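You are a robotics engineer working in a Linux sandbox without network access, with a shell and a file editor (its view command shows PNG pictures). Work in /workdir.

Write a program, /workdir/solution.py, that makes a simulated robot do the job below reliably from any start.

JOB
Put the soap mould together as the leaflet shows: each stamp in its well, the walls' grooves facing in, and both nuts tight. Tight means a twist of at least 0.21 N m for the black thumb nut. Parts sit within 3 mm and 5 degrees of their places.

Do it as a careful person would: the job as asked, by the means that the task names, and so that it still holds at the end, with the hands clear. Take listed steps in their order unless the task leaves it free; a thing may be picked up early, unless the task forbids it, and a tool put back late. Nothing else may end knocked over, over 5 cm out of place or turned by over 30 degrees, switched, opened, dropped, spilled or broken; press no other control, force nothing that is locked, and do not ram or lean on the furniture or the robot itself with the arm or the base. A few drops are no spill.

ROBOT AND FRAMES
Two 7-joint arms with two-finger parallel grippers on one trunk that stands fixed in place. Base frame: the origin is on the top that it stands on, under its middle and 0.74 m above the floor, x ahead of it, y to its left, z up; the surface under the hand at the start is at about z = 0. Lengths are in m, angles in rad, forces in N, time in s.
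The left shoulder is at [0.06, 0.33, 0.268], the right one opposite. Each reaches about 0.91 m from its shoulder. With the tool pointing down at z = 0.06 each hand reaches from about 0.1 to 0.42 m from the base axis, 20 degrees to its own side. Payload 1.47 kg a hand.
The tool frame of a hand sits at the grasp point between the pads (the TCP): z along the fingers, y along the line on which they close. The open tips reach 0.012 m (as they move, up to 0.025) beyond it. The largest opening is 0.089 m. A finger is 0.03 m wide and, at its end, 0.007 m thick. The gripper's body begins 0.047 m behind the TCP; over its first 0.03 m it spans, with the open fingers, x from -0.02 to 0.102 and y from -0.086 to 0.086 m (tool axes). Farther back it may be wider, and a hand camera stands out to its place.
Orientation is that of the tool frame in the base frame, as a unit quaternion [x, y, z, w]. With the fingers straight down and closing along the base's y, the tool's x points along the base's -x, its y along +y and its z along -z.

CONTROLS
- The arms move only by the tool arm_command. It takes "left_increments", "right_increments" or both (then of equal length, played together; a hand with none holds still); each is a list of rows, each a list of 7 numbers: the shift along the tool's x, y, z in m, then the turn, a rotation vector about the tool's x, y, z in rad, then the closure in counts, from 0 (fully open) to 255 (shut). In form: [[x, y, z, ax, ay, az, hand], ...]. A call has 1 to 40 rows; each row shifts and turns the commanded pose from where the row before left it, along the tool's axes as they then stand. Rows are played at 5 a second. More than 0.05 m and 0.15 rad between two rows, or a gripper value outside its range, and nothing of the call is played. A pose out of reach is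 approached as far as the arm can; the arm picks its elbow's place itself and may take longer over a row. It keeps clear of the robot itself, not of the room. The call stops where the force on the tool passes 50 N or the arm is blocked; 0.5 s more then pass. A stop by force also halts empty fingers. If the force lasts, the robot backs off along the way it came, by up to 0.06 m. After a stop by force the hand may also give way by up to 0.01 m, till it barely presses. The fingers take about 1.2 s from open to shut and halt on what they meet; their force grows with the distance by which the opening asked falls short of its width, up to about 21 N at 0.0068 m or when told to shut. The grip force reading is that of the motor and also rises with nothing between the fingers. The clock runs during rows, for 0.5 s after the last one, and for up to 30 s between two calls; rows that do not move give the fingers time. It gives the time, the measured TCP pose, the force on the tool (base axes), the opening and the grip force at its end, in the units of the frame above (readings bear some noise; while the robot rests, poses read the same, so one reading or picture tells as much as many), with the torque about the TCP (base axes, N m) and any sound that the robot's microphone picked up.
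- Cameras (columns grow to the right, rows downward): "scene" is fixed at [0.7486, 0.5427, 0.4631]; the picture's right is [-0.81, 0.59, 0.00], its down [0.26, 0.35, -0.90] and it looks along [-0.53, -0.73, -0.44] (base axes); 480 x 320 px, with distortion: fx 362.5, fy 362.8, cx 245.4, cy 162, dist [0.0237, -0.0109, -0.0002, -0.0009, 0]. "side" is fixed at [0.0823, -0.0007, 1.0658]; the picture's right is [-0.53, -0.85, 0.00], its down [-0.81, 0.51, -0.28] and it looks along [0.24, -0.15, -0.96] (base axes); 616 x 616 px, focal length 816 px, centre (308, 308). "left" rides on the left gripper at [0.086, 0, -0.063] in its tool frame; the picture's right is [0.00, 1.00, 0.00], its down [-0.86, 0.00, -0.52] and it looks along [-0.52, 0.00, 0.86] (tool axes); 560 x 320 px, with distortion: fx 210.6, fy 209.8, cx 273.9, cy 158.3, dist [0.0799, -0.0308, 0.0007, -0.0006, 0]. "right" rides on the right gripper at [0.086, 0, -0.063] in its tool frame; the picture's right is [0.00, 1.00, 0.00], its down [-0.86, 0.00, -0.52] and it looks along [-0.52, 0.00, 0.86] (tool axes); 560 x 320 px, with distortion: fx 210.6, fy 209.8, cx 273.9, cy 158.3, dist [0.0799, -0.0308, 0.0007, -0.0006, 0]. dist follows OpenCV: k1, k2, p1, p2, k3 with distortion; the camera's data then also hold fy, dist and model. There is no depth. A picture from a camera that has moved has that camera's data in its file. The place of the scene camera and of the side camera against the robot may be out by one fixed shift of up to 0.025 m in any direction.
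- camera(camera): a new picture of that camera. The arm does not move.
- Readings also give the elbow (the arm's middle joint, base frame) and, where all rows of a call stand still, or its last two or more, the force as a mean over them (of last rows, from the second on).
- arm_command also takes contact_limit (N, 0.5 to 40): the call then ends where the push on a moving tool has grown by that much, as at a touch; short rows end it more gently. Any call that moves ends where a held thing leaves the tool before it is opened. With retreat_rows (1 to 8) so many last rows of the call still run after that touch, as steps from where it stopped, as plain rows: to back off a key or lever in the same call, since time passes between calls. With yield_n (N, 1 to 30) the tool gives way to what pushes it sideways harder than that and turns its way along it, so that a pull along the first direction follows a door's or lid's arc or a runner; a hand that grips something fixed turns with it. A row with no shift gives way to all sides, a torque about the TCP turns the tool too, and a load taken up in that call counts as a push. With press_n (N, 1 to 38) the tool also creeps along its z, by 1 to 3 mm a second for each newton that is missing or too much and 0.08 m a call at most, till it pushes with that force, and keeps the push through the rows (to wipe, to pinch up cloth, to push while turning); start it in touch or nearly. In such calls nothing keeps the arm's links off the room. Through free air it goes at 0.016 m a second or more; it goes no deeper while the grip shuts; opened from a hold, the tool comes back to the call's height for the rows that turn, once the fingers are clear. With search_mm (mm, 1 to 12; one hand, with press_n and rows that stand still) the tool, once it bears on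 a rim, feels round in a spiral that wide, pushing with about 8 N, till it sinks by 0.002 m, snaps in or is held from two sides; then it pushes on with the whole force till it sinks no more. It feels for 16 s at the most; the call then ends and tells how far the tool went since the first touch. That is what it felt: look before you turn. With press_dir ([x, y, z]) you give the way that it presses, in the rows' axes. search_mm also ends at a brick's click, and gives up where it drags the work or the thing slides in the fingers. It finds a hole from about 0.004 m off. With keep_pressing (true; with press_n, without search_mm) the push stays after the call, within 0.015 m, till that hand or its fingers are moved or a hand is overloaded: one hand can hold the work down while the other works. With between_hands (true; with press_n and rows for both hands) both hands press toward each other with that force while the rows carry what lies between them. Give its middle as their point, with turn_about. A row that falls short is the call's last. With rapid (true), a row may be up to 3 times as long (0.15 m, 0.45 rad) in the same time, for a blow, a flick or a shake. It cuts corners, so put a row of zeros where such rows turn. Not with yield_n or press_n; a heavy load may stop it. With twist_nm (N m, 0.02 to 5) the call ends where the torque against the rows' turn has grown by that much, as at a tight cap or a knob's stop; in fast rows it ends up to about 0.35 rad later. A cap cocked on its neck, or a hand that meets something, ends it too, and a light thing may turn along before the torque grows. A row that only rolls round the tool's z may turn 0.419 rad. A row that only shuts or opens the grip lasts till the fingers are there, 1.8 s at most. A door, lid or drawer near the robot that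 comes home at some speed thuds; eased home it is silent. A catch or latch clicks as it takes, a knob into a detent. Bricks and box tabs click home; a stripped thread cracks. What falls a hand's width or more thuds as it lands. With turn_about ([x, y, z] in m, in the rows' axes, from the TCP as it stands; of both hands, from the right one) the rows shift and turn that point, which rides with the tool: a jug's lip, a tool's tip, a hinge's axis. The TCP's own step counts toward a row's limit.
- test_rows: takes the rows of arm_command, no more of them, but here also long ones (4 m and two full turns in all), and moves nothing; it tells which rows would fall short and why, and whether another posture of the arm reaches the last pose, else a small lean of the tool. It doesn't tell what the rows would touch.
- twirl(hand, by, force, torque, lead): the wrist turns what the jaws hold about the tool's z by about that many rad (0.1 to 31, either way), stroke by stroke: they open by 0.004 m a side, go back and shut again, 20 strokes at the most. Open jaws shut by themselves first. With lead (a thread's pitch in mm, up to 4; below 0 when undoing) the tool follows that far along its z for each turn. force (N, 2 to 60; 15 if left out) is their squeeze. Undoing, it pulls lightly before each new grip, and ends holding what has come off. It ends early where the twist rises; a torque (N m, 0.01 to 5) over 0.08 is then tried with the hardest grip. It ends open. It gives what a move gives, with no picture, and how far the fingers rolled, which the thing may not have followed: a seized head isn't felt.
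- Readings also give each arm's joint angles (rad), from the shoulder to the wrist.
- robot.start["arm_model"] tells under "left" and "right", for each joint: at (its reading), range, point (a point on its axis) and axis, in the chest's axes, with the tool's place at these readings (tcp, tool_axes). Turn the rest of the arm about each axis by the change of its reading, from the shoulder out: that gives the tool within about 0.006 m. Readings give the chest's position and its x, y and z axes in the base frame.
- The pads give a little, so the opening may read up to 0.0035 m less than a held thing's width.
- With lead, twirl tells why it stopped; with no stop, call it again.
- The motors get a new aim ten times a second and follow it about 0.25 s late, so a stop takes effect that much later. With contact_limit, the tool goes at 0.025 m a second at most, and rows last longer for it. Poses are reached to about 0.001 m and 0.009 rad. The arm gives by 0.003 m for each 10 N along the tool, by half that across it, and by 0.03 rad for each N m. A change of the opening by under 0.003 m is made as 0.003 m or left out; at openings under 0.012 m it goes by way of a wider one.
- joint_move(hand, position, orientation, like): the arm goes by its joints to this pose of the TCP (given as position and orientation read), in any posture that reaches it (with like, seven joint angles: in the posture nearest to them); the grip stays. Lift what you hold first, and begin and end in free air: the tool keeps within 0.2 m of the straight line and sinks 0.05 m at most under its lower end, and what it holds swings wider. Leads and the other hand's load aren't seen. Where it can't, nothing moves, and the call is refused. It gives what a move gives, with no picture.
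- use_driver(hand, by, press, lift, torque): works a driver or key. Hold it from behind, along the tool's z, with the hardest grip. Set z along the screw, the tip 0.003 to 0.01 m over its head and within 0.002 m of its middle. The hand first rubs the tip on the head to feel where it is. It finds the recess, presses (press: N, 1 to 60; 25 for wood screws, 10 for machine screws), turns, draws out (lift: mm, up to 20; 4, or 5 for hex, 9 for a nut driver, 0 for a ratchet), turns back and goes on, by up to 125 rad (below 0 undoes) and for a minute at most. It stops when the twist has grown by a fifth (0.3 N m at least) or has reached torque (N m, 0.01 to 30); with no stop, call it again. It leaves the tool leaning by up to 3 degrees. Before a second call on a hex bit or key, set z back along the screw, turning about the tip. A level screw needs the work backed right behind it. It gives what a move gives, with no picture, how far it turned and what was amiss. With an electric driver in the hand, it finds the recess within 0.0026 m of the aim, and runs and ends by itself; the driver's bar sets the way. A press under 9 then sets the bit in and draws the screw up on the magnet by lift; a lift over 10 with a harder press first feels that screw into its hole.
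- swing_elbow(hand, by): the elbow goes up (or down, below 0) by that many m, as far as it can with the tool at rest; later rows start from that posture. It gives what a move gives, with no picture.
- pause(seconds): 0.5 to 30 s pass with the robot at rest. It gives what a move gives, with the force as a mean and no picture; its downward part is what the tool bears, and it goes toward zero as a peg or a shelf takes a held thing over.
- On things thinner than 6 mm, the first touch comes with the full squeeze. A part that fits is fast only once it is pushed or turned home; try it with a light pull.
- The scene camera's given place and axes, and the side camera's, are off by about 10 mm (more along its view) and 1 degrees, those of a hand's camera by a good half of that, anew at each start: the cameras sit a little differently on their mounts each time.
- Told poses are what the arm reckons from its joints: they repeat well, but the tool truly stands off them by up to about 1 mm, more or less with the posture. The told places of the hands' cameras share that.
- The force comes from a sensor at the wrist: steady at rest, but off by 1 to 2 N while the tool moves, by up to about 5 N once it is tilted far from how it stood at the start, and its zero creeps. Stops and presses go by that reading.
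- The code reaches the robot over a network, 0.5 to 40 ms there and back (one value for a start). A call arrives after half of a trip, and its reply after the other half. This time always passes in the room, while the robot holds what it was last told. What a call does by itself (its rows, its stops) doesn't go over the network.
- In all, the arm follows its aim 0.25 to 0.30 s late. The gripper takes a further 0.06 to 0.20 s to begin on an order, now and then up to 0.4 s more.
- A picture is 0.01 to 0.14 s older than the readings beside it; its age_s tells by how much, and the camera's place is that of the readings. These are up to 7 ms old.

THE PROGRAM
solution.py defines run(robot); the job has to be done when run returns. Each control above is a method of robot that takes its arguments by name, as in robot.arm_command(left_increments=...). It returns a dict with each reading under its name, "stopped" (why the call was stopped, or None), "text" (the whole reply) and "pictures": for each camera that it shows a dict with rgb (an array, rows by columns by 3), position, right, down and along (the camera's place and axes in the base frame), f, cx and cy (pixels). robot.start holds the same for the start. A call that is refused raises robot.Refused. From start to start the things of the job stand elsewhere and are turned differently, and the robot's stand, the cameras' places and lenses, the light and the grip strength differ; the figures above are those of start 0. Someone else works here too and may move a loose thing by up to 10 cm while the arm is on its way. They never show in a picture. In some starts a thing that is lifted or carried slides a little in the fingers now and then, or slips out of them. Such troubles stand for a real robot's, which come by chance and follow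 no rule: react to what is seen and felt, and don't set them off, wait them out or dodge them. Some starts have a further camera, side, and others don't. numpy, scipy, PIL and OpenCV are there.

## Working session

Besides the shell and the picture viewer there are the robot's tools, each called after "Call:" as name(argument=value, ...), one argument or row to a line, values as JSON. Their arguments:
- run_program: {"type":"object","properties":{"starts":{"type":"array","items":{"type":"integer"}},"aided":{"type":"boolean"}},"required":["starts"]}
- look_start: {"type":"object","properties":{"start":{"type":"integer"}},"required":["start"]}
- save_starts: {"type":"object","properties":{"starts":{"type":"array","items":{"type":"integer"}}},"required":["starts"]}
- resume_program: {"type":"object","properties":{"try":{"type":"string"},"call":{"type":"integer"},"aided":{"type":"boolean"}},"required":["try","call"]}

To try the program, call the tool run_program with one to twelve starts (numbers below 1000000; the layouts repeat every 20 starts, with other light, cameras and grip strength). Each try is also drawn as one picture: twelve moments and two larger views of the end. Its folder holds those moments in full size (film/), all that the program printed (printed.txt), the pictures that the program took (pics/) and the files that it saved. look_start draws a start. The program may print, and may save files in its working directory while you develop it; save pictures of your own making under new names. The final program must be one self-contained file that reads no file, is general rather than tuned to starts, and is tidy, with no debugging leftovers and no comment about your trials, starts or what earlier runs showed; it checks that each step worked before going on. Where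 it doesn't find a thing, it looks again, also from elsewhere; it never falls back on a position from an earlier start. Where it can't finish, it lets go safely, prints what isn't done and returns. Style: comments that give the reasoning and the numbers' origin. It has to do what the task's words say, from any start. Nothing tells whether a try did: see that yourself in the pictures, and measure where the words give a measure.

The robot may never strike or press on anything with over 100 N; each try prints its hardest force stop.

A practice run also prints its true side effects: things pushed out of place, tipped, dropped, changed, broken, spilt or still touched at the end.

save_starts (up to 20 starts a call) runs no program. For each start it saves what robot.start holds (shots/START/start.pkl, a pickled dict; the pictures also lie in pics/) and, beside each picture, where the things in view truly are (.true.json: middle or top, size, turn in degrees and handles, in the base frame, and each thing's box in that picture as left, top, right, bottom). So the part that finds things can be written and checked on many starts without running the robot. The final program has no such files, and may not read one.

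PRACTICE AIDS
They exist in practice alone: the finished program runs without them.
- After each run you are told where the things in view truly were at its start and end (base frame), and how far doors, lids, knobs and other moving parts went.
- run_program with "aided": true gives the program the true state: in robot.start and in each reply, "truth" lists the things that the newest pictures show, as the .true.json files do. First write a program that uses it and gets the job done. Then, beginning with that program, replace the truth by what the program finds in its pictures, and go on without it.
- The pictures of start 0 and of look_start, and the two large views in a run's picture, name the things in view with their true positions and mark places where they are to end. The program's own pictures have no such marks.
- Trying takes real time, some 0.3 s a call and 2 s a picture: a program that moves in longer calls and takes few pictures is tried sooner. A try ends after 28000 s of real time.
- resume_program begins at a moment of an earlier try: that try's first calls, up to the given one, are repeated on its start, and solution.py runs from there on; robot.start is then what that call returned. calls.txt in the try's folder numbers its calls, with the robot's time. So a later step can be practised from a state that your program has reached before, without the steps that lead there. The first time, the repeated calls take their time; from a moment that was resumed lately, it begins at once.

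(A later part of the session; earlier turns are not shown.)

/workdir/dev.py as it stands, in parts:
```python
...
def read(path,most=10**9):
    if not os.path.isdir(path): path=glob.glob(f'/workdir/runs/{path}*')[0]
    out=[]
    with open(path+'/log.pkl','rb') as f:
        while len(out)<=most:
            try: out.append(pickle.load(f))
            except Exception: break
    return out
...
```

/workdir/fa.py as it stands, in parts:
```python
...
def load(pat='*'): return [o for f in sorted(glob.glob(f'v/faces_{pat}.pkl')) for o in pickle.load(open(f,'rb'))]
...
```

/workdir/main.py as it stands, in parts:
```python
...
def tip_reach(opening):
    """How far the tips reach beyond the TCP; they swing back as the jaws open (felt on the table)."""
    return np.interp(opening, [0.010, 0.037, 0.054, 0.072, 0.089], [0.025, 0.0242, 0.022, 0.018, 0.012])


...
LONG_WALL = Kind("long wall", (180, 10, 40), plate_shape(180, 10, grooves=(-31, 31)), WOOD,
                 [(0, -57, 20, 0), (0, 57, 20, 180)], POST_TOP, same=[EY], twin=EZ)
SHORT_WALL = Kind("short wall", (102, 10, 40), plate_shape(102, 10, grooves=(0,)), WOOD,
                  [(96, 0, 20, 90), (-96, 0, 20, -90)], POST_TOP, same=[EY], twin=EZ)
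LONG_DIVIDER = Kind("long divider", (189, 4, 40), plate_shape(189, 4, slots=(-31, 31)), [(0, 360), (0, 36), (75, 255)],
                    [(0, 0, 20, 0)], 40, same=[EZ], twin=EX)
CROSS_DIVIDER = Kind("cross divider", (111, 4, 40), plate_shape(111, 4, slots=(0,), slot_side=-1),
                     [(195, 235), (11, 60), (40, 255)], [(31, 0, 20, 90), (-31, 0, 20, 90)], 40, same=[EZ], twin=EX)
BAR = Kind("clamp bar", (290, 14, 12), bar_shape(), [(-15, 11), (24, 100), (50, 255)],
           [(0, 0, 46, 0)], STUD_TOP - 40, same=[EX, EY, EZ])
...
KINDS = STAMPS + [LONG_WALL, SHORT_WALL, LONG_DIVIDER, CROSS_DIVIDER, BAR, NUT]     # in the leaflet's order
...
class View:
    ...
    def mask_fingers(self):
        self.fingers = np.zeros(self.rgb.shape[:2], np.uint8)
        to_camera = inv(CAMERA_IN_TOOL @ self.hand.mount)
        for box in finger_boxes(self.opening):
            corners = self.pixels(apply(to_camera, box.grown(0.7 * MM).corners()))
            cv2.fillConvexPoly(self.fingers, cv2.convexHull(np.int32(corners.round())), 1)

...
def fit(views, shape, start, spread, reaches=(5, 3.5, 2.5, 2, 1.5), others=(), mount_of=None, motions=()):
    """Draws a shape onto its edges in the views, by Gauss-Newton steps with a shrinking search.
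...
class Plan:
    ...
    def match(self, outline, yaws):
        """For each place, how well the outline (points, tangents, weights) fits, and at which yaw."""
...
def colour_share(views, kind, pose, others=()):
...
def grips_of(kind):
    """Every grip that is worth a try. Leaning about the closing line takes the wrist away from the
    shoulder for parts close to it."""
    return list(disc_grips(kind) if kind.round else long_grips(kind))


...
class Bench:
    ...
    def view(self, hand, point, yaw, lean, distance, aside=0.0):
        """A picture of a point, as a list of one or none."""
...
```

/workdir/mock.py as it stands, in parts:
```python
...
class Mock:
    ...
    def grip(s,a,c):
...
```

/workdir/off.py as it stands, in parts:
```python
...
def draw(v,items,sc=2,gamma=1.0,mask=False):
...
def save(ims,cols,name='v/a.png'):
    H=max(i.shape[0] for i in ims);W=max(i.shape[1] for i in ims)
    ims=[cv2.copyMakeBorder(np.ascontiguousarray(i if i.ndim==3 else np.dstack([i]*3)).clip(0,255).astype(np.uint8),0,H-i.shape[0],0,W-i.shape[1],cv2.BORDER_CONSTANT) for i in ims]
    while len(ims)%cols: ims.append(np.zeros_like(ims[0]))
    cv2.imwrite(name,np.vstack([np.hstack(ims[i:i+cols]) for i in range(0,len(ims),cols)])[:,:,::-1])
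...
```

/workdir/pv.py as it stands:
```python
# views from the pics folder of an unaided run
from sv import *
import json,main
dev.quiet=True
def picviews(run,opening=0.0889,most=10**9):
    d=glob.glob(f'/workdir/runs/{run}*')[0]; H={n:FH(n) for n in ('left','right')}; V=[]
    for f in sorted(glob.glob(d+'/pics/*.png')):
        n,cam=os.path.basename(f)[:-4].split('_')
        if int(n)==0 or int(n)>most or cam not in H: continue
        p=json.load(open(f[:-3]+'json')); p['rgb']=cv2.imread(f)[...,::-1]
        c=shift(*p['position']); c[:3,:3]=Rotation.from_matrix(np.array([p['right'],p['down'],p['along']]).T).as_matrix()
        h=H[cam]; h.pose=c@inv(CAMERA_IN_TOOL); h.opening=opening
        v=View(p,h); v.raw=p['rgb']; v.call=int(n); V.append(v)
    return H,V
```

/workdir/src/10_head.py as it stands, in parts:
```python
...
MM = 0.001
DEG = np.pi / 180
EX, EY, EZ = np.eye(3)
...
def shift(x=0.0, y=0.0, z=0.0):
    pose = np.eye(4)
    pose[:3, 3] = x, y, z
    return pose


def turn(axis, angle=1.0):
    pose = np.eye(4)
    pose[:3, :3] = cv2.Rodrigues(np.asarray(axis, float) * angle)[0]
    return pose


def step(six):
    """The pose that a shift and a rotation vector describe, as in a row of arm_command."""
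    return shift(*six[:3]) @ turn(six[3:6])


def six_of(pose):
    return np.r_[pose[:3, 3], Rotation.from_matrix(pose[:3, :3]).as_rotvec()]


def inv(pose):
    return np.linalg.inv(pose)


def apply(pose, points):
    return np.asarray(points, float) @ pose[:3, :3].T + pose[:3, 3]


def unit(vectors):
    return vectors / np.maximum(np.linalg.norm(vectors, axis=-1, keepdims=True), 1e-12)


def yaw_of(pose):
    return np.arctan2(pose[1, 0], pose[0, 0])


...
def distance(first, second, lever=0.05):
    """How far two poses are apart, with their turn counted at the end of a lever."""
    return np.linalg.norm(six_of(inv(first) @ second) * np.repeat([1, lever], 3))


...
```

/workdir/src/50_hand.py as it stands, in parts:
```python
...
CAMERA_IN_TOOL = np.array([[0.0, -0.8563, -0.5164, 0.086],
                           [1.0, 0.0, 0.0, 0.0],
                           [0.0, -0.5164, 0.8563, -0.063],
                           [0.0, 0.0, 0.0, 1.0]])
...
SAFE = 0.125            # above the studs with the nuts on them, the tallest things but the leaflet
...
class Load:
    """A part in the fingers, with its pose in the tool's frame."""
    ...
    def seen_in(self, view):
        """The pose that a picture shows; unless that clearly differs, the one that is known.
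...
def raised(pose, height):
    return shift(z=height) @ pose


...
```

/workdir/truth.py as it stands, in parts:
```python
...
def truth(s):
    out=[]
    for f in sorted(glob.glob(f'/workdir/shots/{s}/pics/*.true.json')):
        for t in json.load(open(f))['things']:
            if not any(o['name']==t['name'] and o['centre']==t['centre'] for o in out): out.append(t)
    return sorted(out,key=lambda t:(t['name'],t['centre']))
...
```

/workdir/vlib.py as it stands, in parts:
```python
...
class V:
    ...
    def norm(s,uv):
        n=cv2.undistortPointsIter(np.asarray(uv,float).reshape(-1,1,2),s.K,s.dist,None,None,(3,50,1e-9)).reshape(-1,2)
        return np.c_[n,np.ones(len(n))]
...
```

View /workdir/v/a.png

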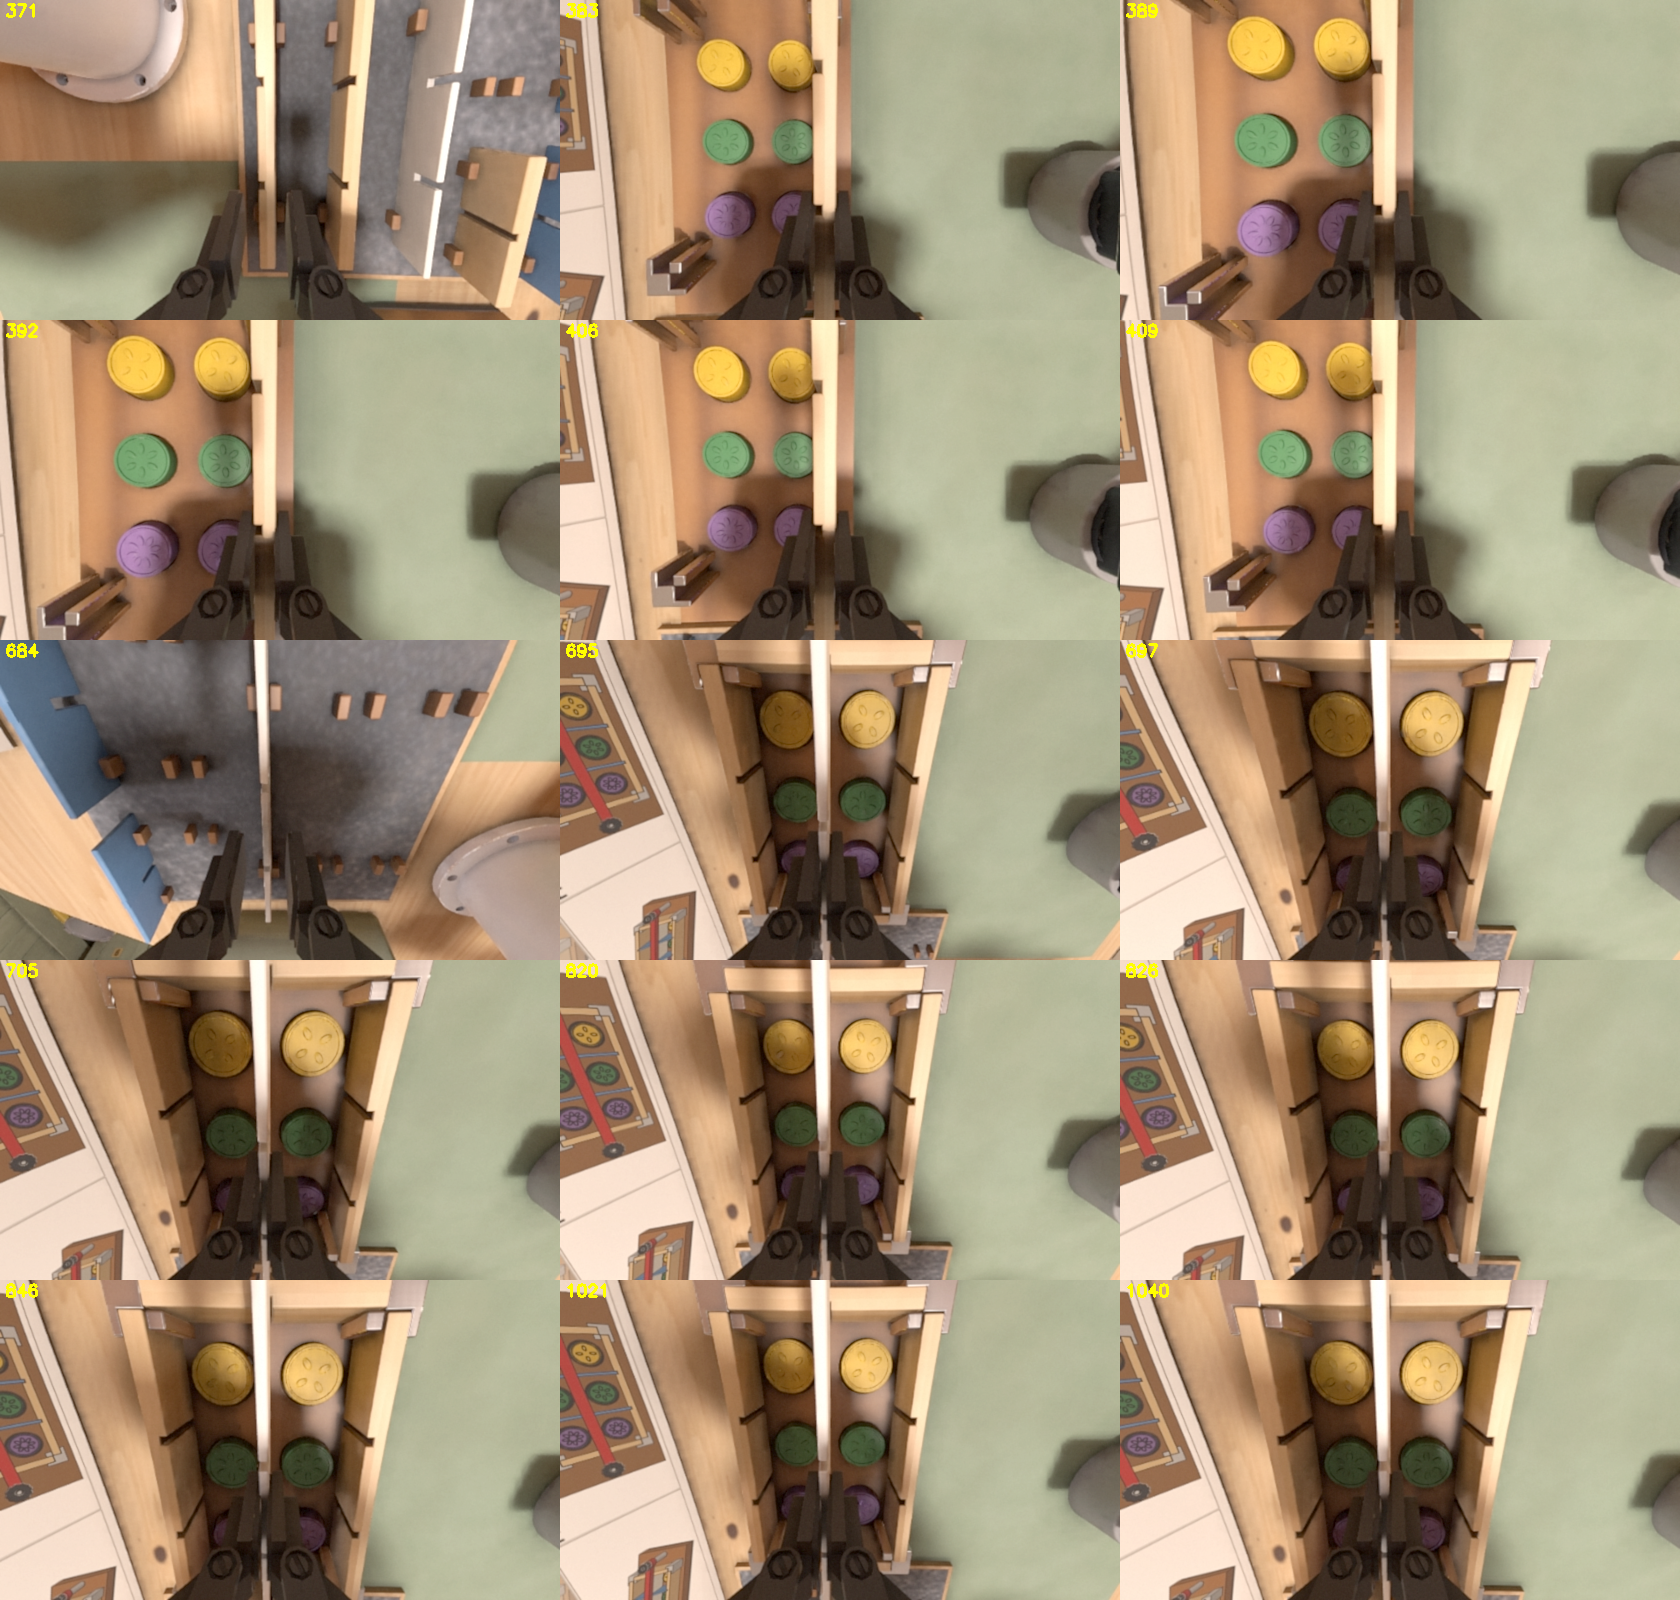

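```bash
cd /workdir && export OMP_NUM_THREADS=1 OPENBLAS_NUM_THREADS=1; cat > t57.py <<'E'
from faces import *
for run in sorted(os.path.basename(d) for d in glob.glob('runs/037_*')):
    H,V=picviews(run); M,B=pickle.load(open(f'v/cal_{run}.pkl','rb'))
    t=[t for t in truth(int(run[-3:])%20) if 'base' in t['name']][0]
    for n in H: H[n].mount=M[n]
    out={}
    for v in V:
        b=B[v.hand.name]; loc=inv(b)@v.tool; tip=apply(loc,[0,0,0.025])
        if abs(loc[1,0])>0.05 or not 0.02<tip[2]<0.08 or abs(tip[0])>0.07: continue
        for kind in (LONG_WALL,LONG_DIVIDER):
            for s in kind.seats:
                if abs(tip[1]-s[1,3])<0.004:
                    key=(kind.name,v.hand.name[0],round(s[1,3]*1000))
                    if key in out: out[key][0]+=1; continue
                    v.opening=kind.width; v.mask_fingers()
                    p=b@raised(s,kind.entry+0.01); rel=inv(v.tool)@p
                    # square it to the pads
                    ax=rel[:3,1]; tgt=EY*np.sign(ax[1]); rel[:3,:3]=turn(np.cross(ax,tgt))[:3,:3]@rel[:3,:3]; rel[1,3]=0
                    p=v.tool@rel
                    if colour_share([v],kind,p)<0.4 or colour_share([v],BAR,p)>0.3: continue
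                    f=fit([v],kind.shape,p,[1*MM,1*MM,0.5*MM,0.1*DEG,0.5*DEG,1*DEG],(4,3,2,1.5,1.5)); d=inv(p)@f.pose
                    out[key]=[1,round(yaw_of(d)/DEG,2),round((inv(v.tool)@f.pose)[1,3]/MM,1),round(f.support,2)]
    print(run[-3:],'yaw err l/r',[round((yaw_of(B[n])/DEG-t['yaw']+90)%180-90,2) for n in H],' '.join(f'{k[0][5]}{k[1]}:{v}' for k,v in out.items()),flush=True)
E
python t57.py | sed 's/np.float64//g; s/[()]//g'
```

```text
243 yaw err l/r [0.48, 0.74] wl:[1, 0.03, -0.3, 0.85] wl:[3, -0.05, -0.0, 0.75] dl:[1, -0.04, -0.1, 0.68]
244 yaw err l/r [0.6, 0.46] wl:[4, 0.02, -0.1, 0.82] wl:[1, -0.01, -0.1, 0.79] dl:[24, -0.19, -0.4, 0.46] dr:[2, 0.0, 0.1, 0.74]
246 yaw err l/r [0.66, -0.25] wl:[5, 0.6, -0.2, 0.78] wl:[2, 0.64, 0.1, 0.84] dl:[1, 0.49, -0.5, 0.77]
247 yaw err l/r [-0.3, -0.13] wl:[1, -0.2, 0.1, 0.69] wl:[2, -0.07, 0.3, 0.78] dl:[1, -0.19, 0.1, 0.63]
248 yaw err l/r [0.22, 0.01] wl:[1, 0.13, -0.3, 0.89] wl:[1, 0.16, -0.1, 0.88] dl:[1, 0.19, -0.0, 0.87]
251 yaw err l/r [0.23, 0.14] wl:[1, -0.16, -0.0, 0.88] wl:[7, 0.06, 0.2, 0.84] dl:[1, -0.05, 0.0, 0.64]
252 yaw err l/r [-0.84, -0.11] dl:[71, 0.21, 0.3, 0.54] wl:[17, 0.11, 0.6, 0.6] wr:[1, -0.2, 0.1, 0.91] wl:[3, -0.44, 0.2, 0.75]
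254 yaw err l/r [-0.04, 0.09] wl:[1, -0.1, 0.2, 0.72] wl:[1, -0.07, 0.2, 0.91] dl:[1, -0.06, 0.0, 0.84]
255 yaw err l/r [0.38, 0.22] wl:[3, 0.15, 0.0, 0.92] wl:[2, -0.11, -0.0, 0.84] dl:[1, -0.1, -0.2, 0.82]
256 yaw err l/r [0.3, 0.52] wl:[4, -0.01, 0.0, 0.78] wl:[2, -0.13, -0.0, 0.76] dl:[3, -0.17, 0.2, 0.56]
258 yaw err l/r [0.19, 0.03] wl:[4, 0.07, 0.2, 0.89] wl:[2, -0.13, 0.1, 0.83] dl:[1, -0.29, -0.2, 0.78]
259 yaw err l/r [-0.23, -0.18] wl:[2, -0.08, 0.3, 0.77] wl:[1, -0.13, 0.1, 0.84] dl:[1, -0.24, 0.0, 0.75]
```

```bash
cd /workdir && export OMP_NUM_THREADS=1 OPENBLAS_NUM_THREADS=1; cat > held.py <<'E'
# collects hover views of held plates in run 037 -> v/held.pkl
from faces import *
out=[]
for run in sorted(os.path.basename(d) for d in glob.glob('runs/037_*')):
    H,V=picviews(run); M,B=pickle.load(open(f'v/cal_{run}.pkl','rb'))
    for n in H: H[n].mount=M[n]
    for i,v in enumerate(V[:-1]):
        if i<30: continue
        a,p,nx=V[i-2],V[i-1],V[i+1]
        # a pick: two looks 43 mm apart
        if not (a.hand is p.hand is v.hand and abs(a.tool[2,3]-p.tool[2,3]-0.043)<0.005 and np.linalg.norm((a.tool-p.tool)[:2,3])<0.012): continue
        b=B[v.hand.name]; loc=inv(b)@v.tool; tip=apply(loc,[0,0,0.025]); l2=inv(b)@nx.tool
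        for kind in (LONG_WALL,SHORT_WALL,LONG_DIVIDER,CROSS_DIVIDER,BAR):
            for s in kind.seats:
                t=apply(inv(s),tip); R=(inv(s)@loc)[:3,:3]
                if abs(t[1])<0.004 and abs(R[1,1])>0.99 and abs(t[0])<kind.length/2:
                    pose=b@s; pose[2,3]=SAFE+kind.height/2
                    rel=inv(v.tool)@pose
                    g,al=min(((g,al) for g in grips_of(kind) for al in kind.alike),key=lambda q:distance(inv(q[1]@q[0].tool),rel))
                    e=distance(inv(al@g.tool),rel)
                    if e>3.5*MM or colour_share([v],kind,pose)<0.3: continue
                    v.opening=nx.opening=kind.width; v.mask_fingers(); nx.mask_fingers()
                    sw=six_of(inv(v.tool)@nx.tool)[4]/DEG
                    out.append((run,kind.name,g,[v,nx],sw)); 
    print(run[-3:],' '.join(f'{k[0]}{k.split()[1][0]}{vs[0].call}:{sw:.0f}' for r,k,g,vs,sw in out if r==run),flush=True)
for o in out:
    for v in o[3]: v.rgb=None
pickle.dump(out,open('/tmp/held.pkl','wb'))
E
python held.py
cat > t58.py <<'E'
from faces import *
def held():
    D=pickle.load(open('/tmp/held.pkl','rb'))
    for o in D:
        for v in o[3]: v.rgb=cv2.GaussianBlur(np.asarray(v.raw,np.float32),(0,0),0.6)
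    return [(r[-3:],next(k for k in KINDS if k.name==n),g,vs,sw) for r,n,g,vs,sw in D]
if __name__=='__main__':
  dev.quiet=False; ims=[]
  for run,kind,g,vs,sw in held():
    if abs(sw)>2:
        v=vs[0]; print(run,kind.name,v.call,end=' '); L=Load(kind,g,inv(g.tool)); p=L.seen_in(v)
        ims+=[draw(v,it,3,0.7)[:,660:960] for it in ([],[(kind.shape,v.tool@L.pose,(0,255,0))],[(kind.shape,v.tool@p,(255,0,0))])]
  save(ims[:12],6)
E
python t58.py
```

```text
243 lw360:-0 lw399:-0 sw444:0 sw483:-0 ld520:0 cd558:-0 cd595:0 cb634:0
244 lw377:0 lw423:-0 sw493:0 sw533:-0 ld570:-7 ld695:0 cd735:-0 cd774:0 cb812:-0
246 lw387:-0 lw443:0 sw485:0 sw525:0 ld576:0 cd614:0 cd651:0
247 lw357:-0 lw397:-0 sw492:-0 ld529:-0 cb647:-0
248 lw357:-0 lw396:0 sw435:0 sw475:-0 ld512:0 cd550:0 cd587:-0 cb625:0
251 lw355:-0 lw461:-0 sw520:0 sw559:-0 ld596:0 cd633:0 cd670:0 cb708:-0
252 cd1107:-0 cb1200:-0 lw381:9 lw510:-0 lw551:0 sw598:-0 sw650:-0 ld692:6 ld818:10
254 lw363:-0 lw402:0 sw475:-0 sw516:-0 ld555:-0 cd592:-0 cd629:-0
255 lw409:-0 lw455:-0 sw498:0 sw538:-0 ld575:0 cd613:-0 cd664:0 cb702:-0
256 lw382:0 lw432:-0 sw476:0 ld582:0 cd626:-0 cd663:-0 cb701:0
258 lw381:-0 lw434:-0 sw477:-0 sw522:-0 ld559:-0 cd597:-0 cd671:0 cb709:-0
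259 cb632:-0
244 long divider 570    in hand [0.73 0.04 -0.01] [0.76 1.36 0.00] [0.75 -1.97 -2.59]
252 long wall 381    in hand [0.44 0.05 -0.00] [0.47 1.38 -0.00] [0.65 -1.58 -4.98]
252 long divider 692    in hand [0.62 0.04 -0.01] [0.65 0.87 0.00] [0.72 -2.16 -3.70]
252 long divider 818    in hand [0.51 0.03 -0.01] [0.61 6.67 -0.00] [0.70 2.19 -5.65]
```

View /workdir/v/a.png

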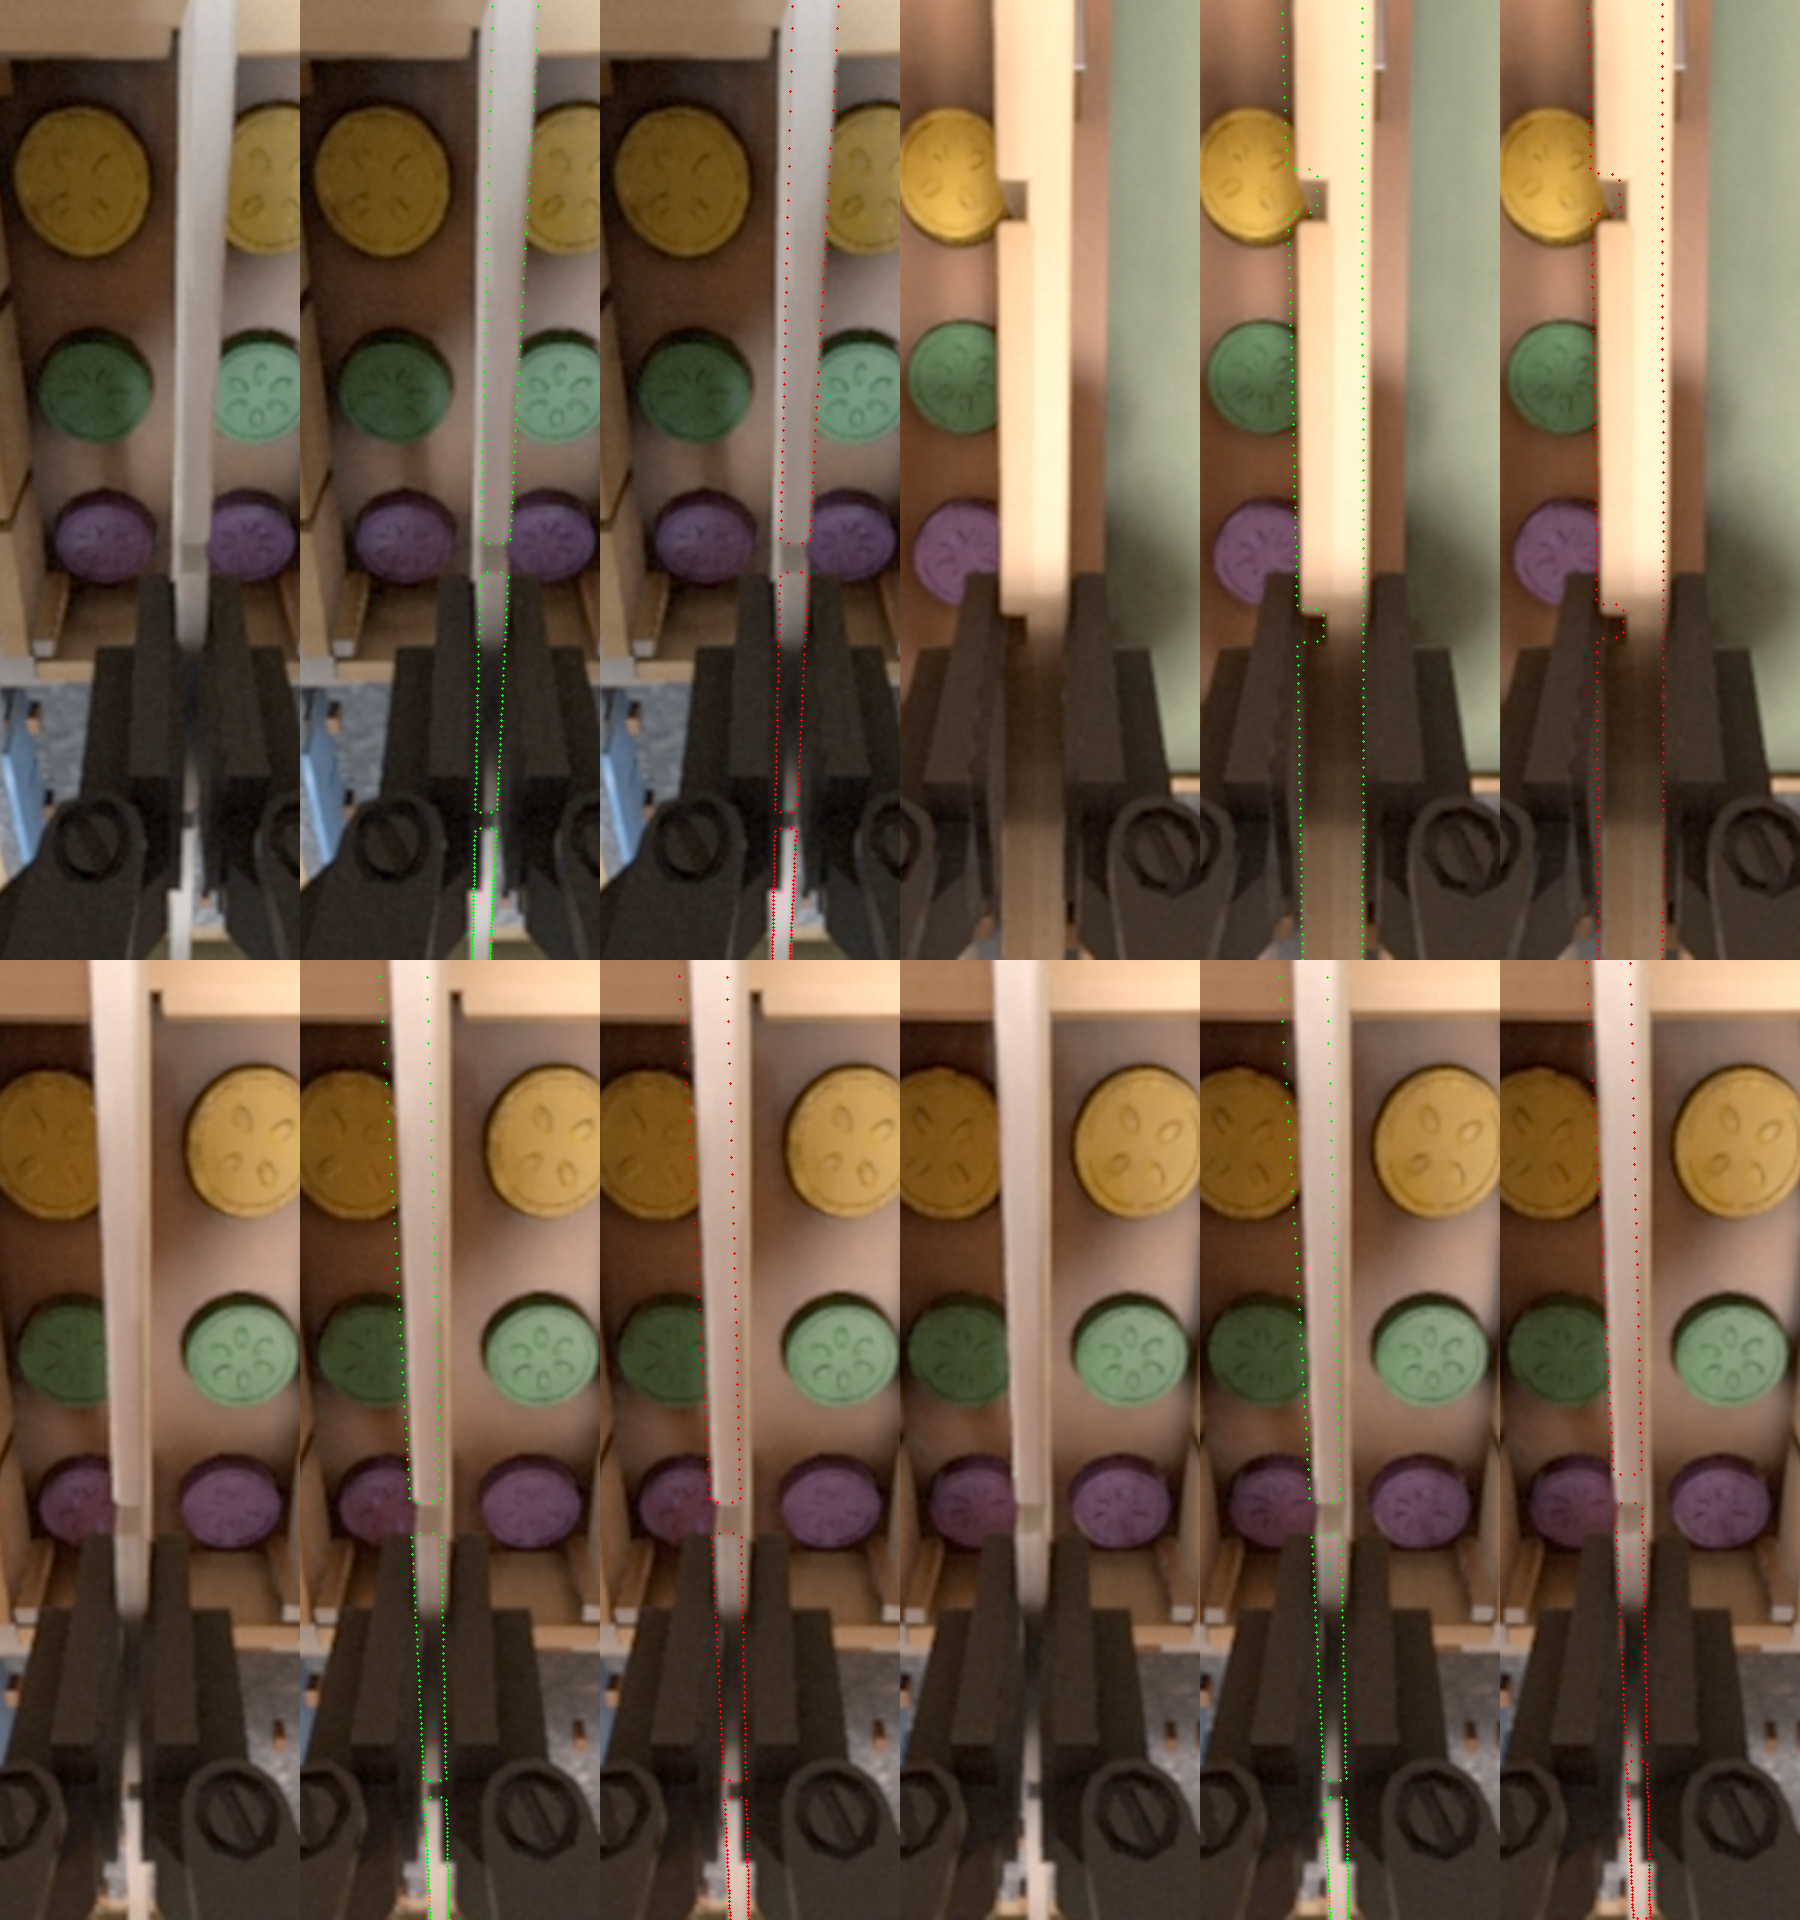

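```bash
cd /workdir && export OMP_NUM_THREADS=1 OPENBLAS_NUM_THREADS=1; cat > t59.py <<'E'
from t58 import *
def hyp(self,view,spread,reaches,pre=None):
    to_part, start = inv(self.pose), view.tool @ self.pose
    down, axis = to_part[:3, :3] @ unit(view.tool[2, :3] * [-1, 0, -1]), to_part[:3, 1]
    pads = apply(to_part, [0, 0, tip_reach(self.grip.width) - 8 * MM])
    slack = 0.8 * np.cross(down, axis)
    motions = np.array([np.r_[slack * MM, 0, 0, 0], np.r_[down * MM, 0, 0, 0], np.r_[np.cross(pads, axis), axis] * DEG])
    side=[np.r_[axis*spread[0]*MM,0,0,0],np.r_[np.cross(pads,down),down]*spread[1]*DEG]
    def slid(slack, sink, swing):
        return shift(*pads) @ turn(axis, swing * DEG) @ shift(*-pads) @ step(np.dot([slack, sink], motions[:2]))
    if pre: start=fit([view],self.kind.shape,start,[0.01*MM]*3+[0.01*DEG]*3,pre,motions=side).pose
    def best(guesses, spreads):
        fits = [fit([view], self.kind.shape, start @ slid(*guess), [0.2 * MM] * 3 + [0.1 * DEG] * 3, reaches,
                    motions=[*(motions * np.array(spreads)[:, None]),*side]) for guess in itertools.product(*guesses)]
        found = max(fits, key=lambda found: found.support * min(found.count, 0.8 * fits[0].count))
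        return found.support, *np.linalg.lstsq(motions.T, six_of(inv(start) @ found.pose), rcond=None)[0][1:]
    return best([(0, 1, -1), [0], [0]], [1, 0, 0]),best([(0, 1, -1), (2, 4, 6, 8), [0]], [1, 1.5, 0]),best([[0], (1, -2, 4, 7), (3, -3, 6, -6, 9, -9, 12, -12)], [1, 1.5, 2])
def verdict(h):
    still,sunk,swung=h
    if swung[0] > max(still[0], sunk[0]) + 0.12 and abs(swung[2]) > 2.5: return swung[1:]
    return (sunk[1],0) if sunk[0] > still[0] + 0.1 and sunk[1] > 2 else (0,0)
def wrong(g,v,sink,swing):
    pads=np.array([0,0,tip_reach(g.width)-8*MM]); down=unit(v.tool[2,:3]*[-1,0,-1])
    return shift(*-sink*MM*down)@shift(*pads)@turn(EY,-swing*DEG)@shift(*-pads)@inv(g.tool)
if __name__=='__main__':
  D=held()
  for name in sys.argv[1:]:
    args={'old':((0,0),(4,3,2,1.5)),'a':((0.6,0.5),(4,3,2,1.5)),'b':((0.6,0.5),(4,3,2,1.5),(10,7,5)),'c':((0.3,0.25),(4,3,2,1.5),(10,7,5))}[name]
    rng=np.random.default_rng(1); out=[]
    for run,kind,g,vs,sw in D:
        v=vs[0]; m=v.hand.mount
        for case in ('asis','err','swing','sink'):
            e=shift(y=rng.normal()*0.4*MM)@turn(EZ,rng.normal()*0.3*DEG) if case=='err' else np.eye(4)
            v.hand.mount=inv(CAMERA_IN_TOOL)@e@CAMERA_IN_TOOL@m
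            sink,swing=(0,rng.choice([-1,1])*rng.uniform(5,10)) if case=='swing' else (rng.uniform(3,6),0) if case=='sink' else (0,0)
            h=hyp(Load(kind,g,wrong(g,v,sink,swing)),v,*args); out.append((run,kind.name,case,sink,swing,h))
        v.hand.mount=m
    pickle.dump(out,open(f'/tmp/hyp_{name}.pkl','wb'))
    for case in ('asis','err','swing','sink'):
        print(name,case,[(k.name,sum(abs(verdict(o[5])[0]-o[3])>2.5 or abs(verdict(o[5])[1]-o[4])>2.5 for o in out if o[1]==k.name and o[2]==case),sum(o[1]==k.name and o[2]==case for o in out)) for k in KINDS[3:8]],
              np.sort([o[5][2][0]-max(o[5][0][0],o[5][1][0]) for o in out if o[2]==case])[-5:] if case!='swing' else '',flush=True)
E
(timeout 570 python t59.py old b > /tmp/f1.txt 2>&1 & timeout 570 python t59.py a c > /tmp/f2.txt 2>&1; wait); cat /tmp/f1.txt /tmp/f2.txt | sed "s/np.int64//g; s/[(),']//g"
```

```text
old asis [long wall 1 23 short wall 0 20 long divider 2 13 cross divider 1 19 clamp bar 0 10] [0.09 0.1  0.17 0.17 0.18]
old err [long wall 2 23 short wall 0 20 long divider 1 13 cross divider 1 19 clamp bar 1 10] [0.12 0.14 0.14 0.15 0.19]
old swing [long wall 2 23 short wall 1 20 long divider 9 13 cross divider 14 19 clamp bar 4 10] 
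old sink [long wall 2 23 short wall 4 20 long divider 6 13 cross divider 13 19 clamp bar 0 10] [0.09 0.1  0.11 0.15 0.18]
b asis [long wall 0 23 short wall 0 20 long divider 2 13 cross divider 0 19 clamp bar 0 10] [0.1  0.12 0.13 0.16 0.27]
b err [long wall 0 23 short wall 0 20 long divider 2 13 cross divider 0 19 clamp bar 0 10] [0.12 0.12 0.14 0.16 0.27]
b swing [long wall 1 23 short wall 0 20 long divider 10 13 cross divider 14 19 clamp bar 4 10] 
b sink [long wall 3 23 short wall 2 20 long divider 11 13 cross divider 16 19 clamp bar 0 10] [0.14 0.19 0.22 0.22 0.25]
a asis [long wall 0 23 short wall 0 20 long divider 1 13 cross divider 0 19 clamp bar 0 10] [0.1  0.11 0.13 0.13 0.16]
a err [long wall 0 23 short wall 0 20 long divider 1 13 cross divider 0 19 clamp bar 0 10] [0.1  0.1  0.13 0.13 0.18]
a swing [long wall 1 23 short wall 0 20 long divider 8 13 cross divider 12 19 clamp bar 3 10] 
a sink [long wall 0 23 short wall 2 20 long divider 8 13 cross divider 14 19 clamp bar 0 10] [0.08 0.08 0.08 0.08 0.14]
c asis [long wall 0 23 short wall 0 20 long divider 2 13 cross divider 1 19 clamp bar 0 10] [0.12 0.13 0.14 0.16 0.27]
c err [long wall 0 23 short wall 0 20 long divider 1 13 cross divider 1 19 clamp bar 0 10] [0.09 0.12 0.14 0.17 0.27]
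c swing [long wall 2 23 short wall 0 20 long divider 9 13 cross divider 13 19 clamp bar 5 10] 
c sink [long wall 4 23 short wall 2 20 long divider 11 13 cross divider 16 19 clamp bar 0 10] [0.08 0.12 0.14 0.23 0.25]
```

```bash
cd /workdir && cat > t60.py <<'E'
import glob,re
tot={}
for f in sorted(glob.glob('runs/0[23]*/dev.txt')):
    L=open(f).read().splitlines(); kind=None; ev=[]; grip=''
    def flush(res):
        global ev
        if kind: tot[kind]=tot.get(kind,0)+1
        if any(e[0]=='S' for e in ev): print(f[5:17],kind,grip,' '.join(ev)[:170],'=>',res[:50])
        ev=[]
    for l in L:
        m=re.match(r'\d+ (direct|handover) (\w+ \w+) \w+ (<[^>]*>)',l)
        if m: kind=m.group(2); ev=[]; grip=m.group(1)[0]+m.group(3).split()[0]
        m=re.match(r'\d+\s+in hand \[(.*?)\] \[(.*?)\] \[(.*?)\]',l)
        if m:
            a,b,c=([float(x) for x in g.split()] for g in m.groups())
            if c[0]>max(a[0],b[0])+0.12 and abs(c[2])>2.5: ev.append(f'S({c[1]:.0f},{c[2]:.0f})')
            elif b[0]>a[0]+0.1 and b[1]>2: ev.append(f's{b[1]:.0f}')
        m=re.match(r'\d+\s+feed \[(.*?)\]',l)
        if m: ev.append('f'+m.group(1).split()[2].split('.')[0])
        if ev and ('MISHAP' in l or ' check ' in l): flush(l.split(None,1)[1] if 'MISHAP' in l else 'ok')
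print(tot)
E
python t60.py
```

```text
023_start141 clamp bar d<0.0 S(2,-6) f29 f24 f22 f15 f11 f9 f7 => ok
023_start143 long divider d<0.0 S(-1,6) f0 f20 f13 f12 f11 f10 f10 f10 s3 f28 f12 f11 f9 => ok
024_start173 long wall d<14.0 S(3,3) f35 f13 f1 => ok
024_start174 short wall d<4.3 f10 f6 S(-3,-5) => ok
{'lavender stamp': 74, 'pine stamp': 72, 'honey stamp': 79, 'long wall': 80, 'short wall': 65, 'long divider': 30, 'cross divider': 58, 'clamp bar': 28, 'thumb nut': 52}
```

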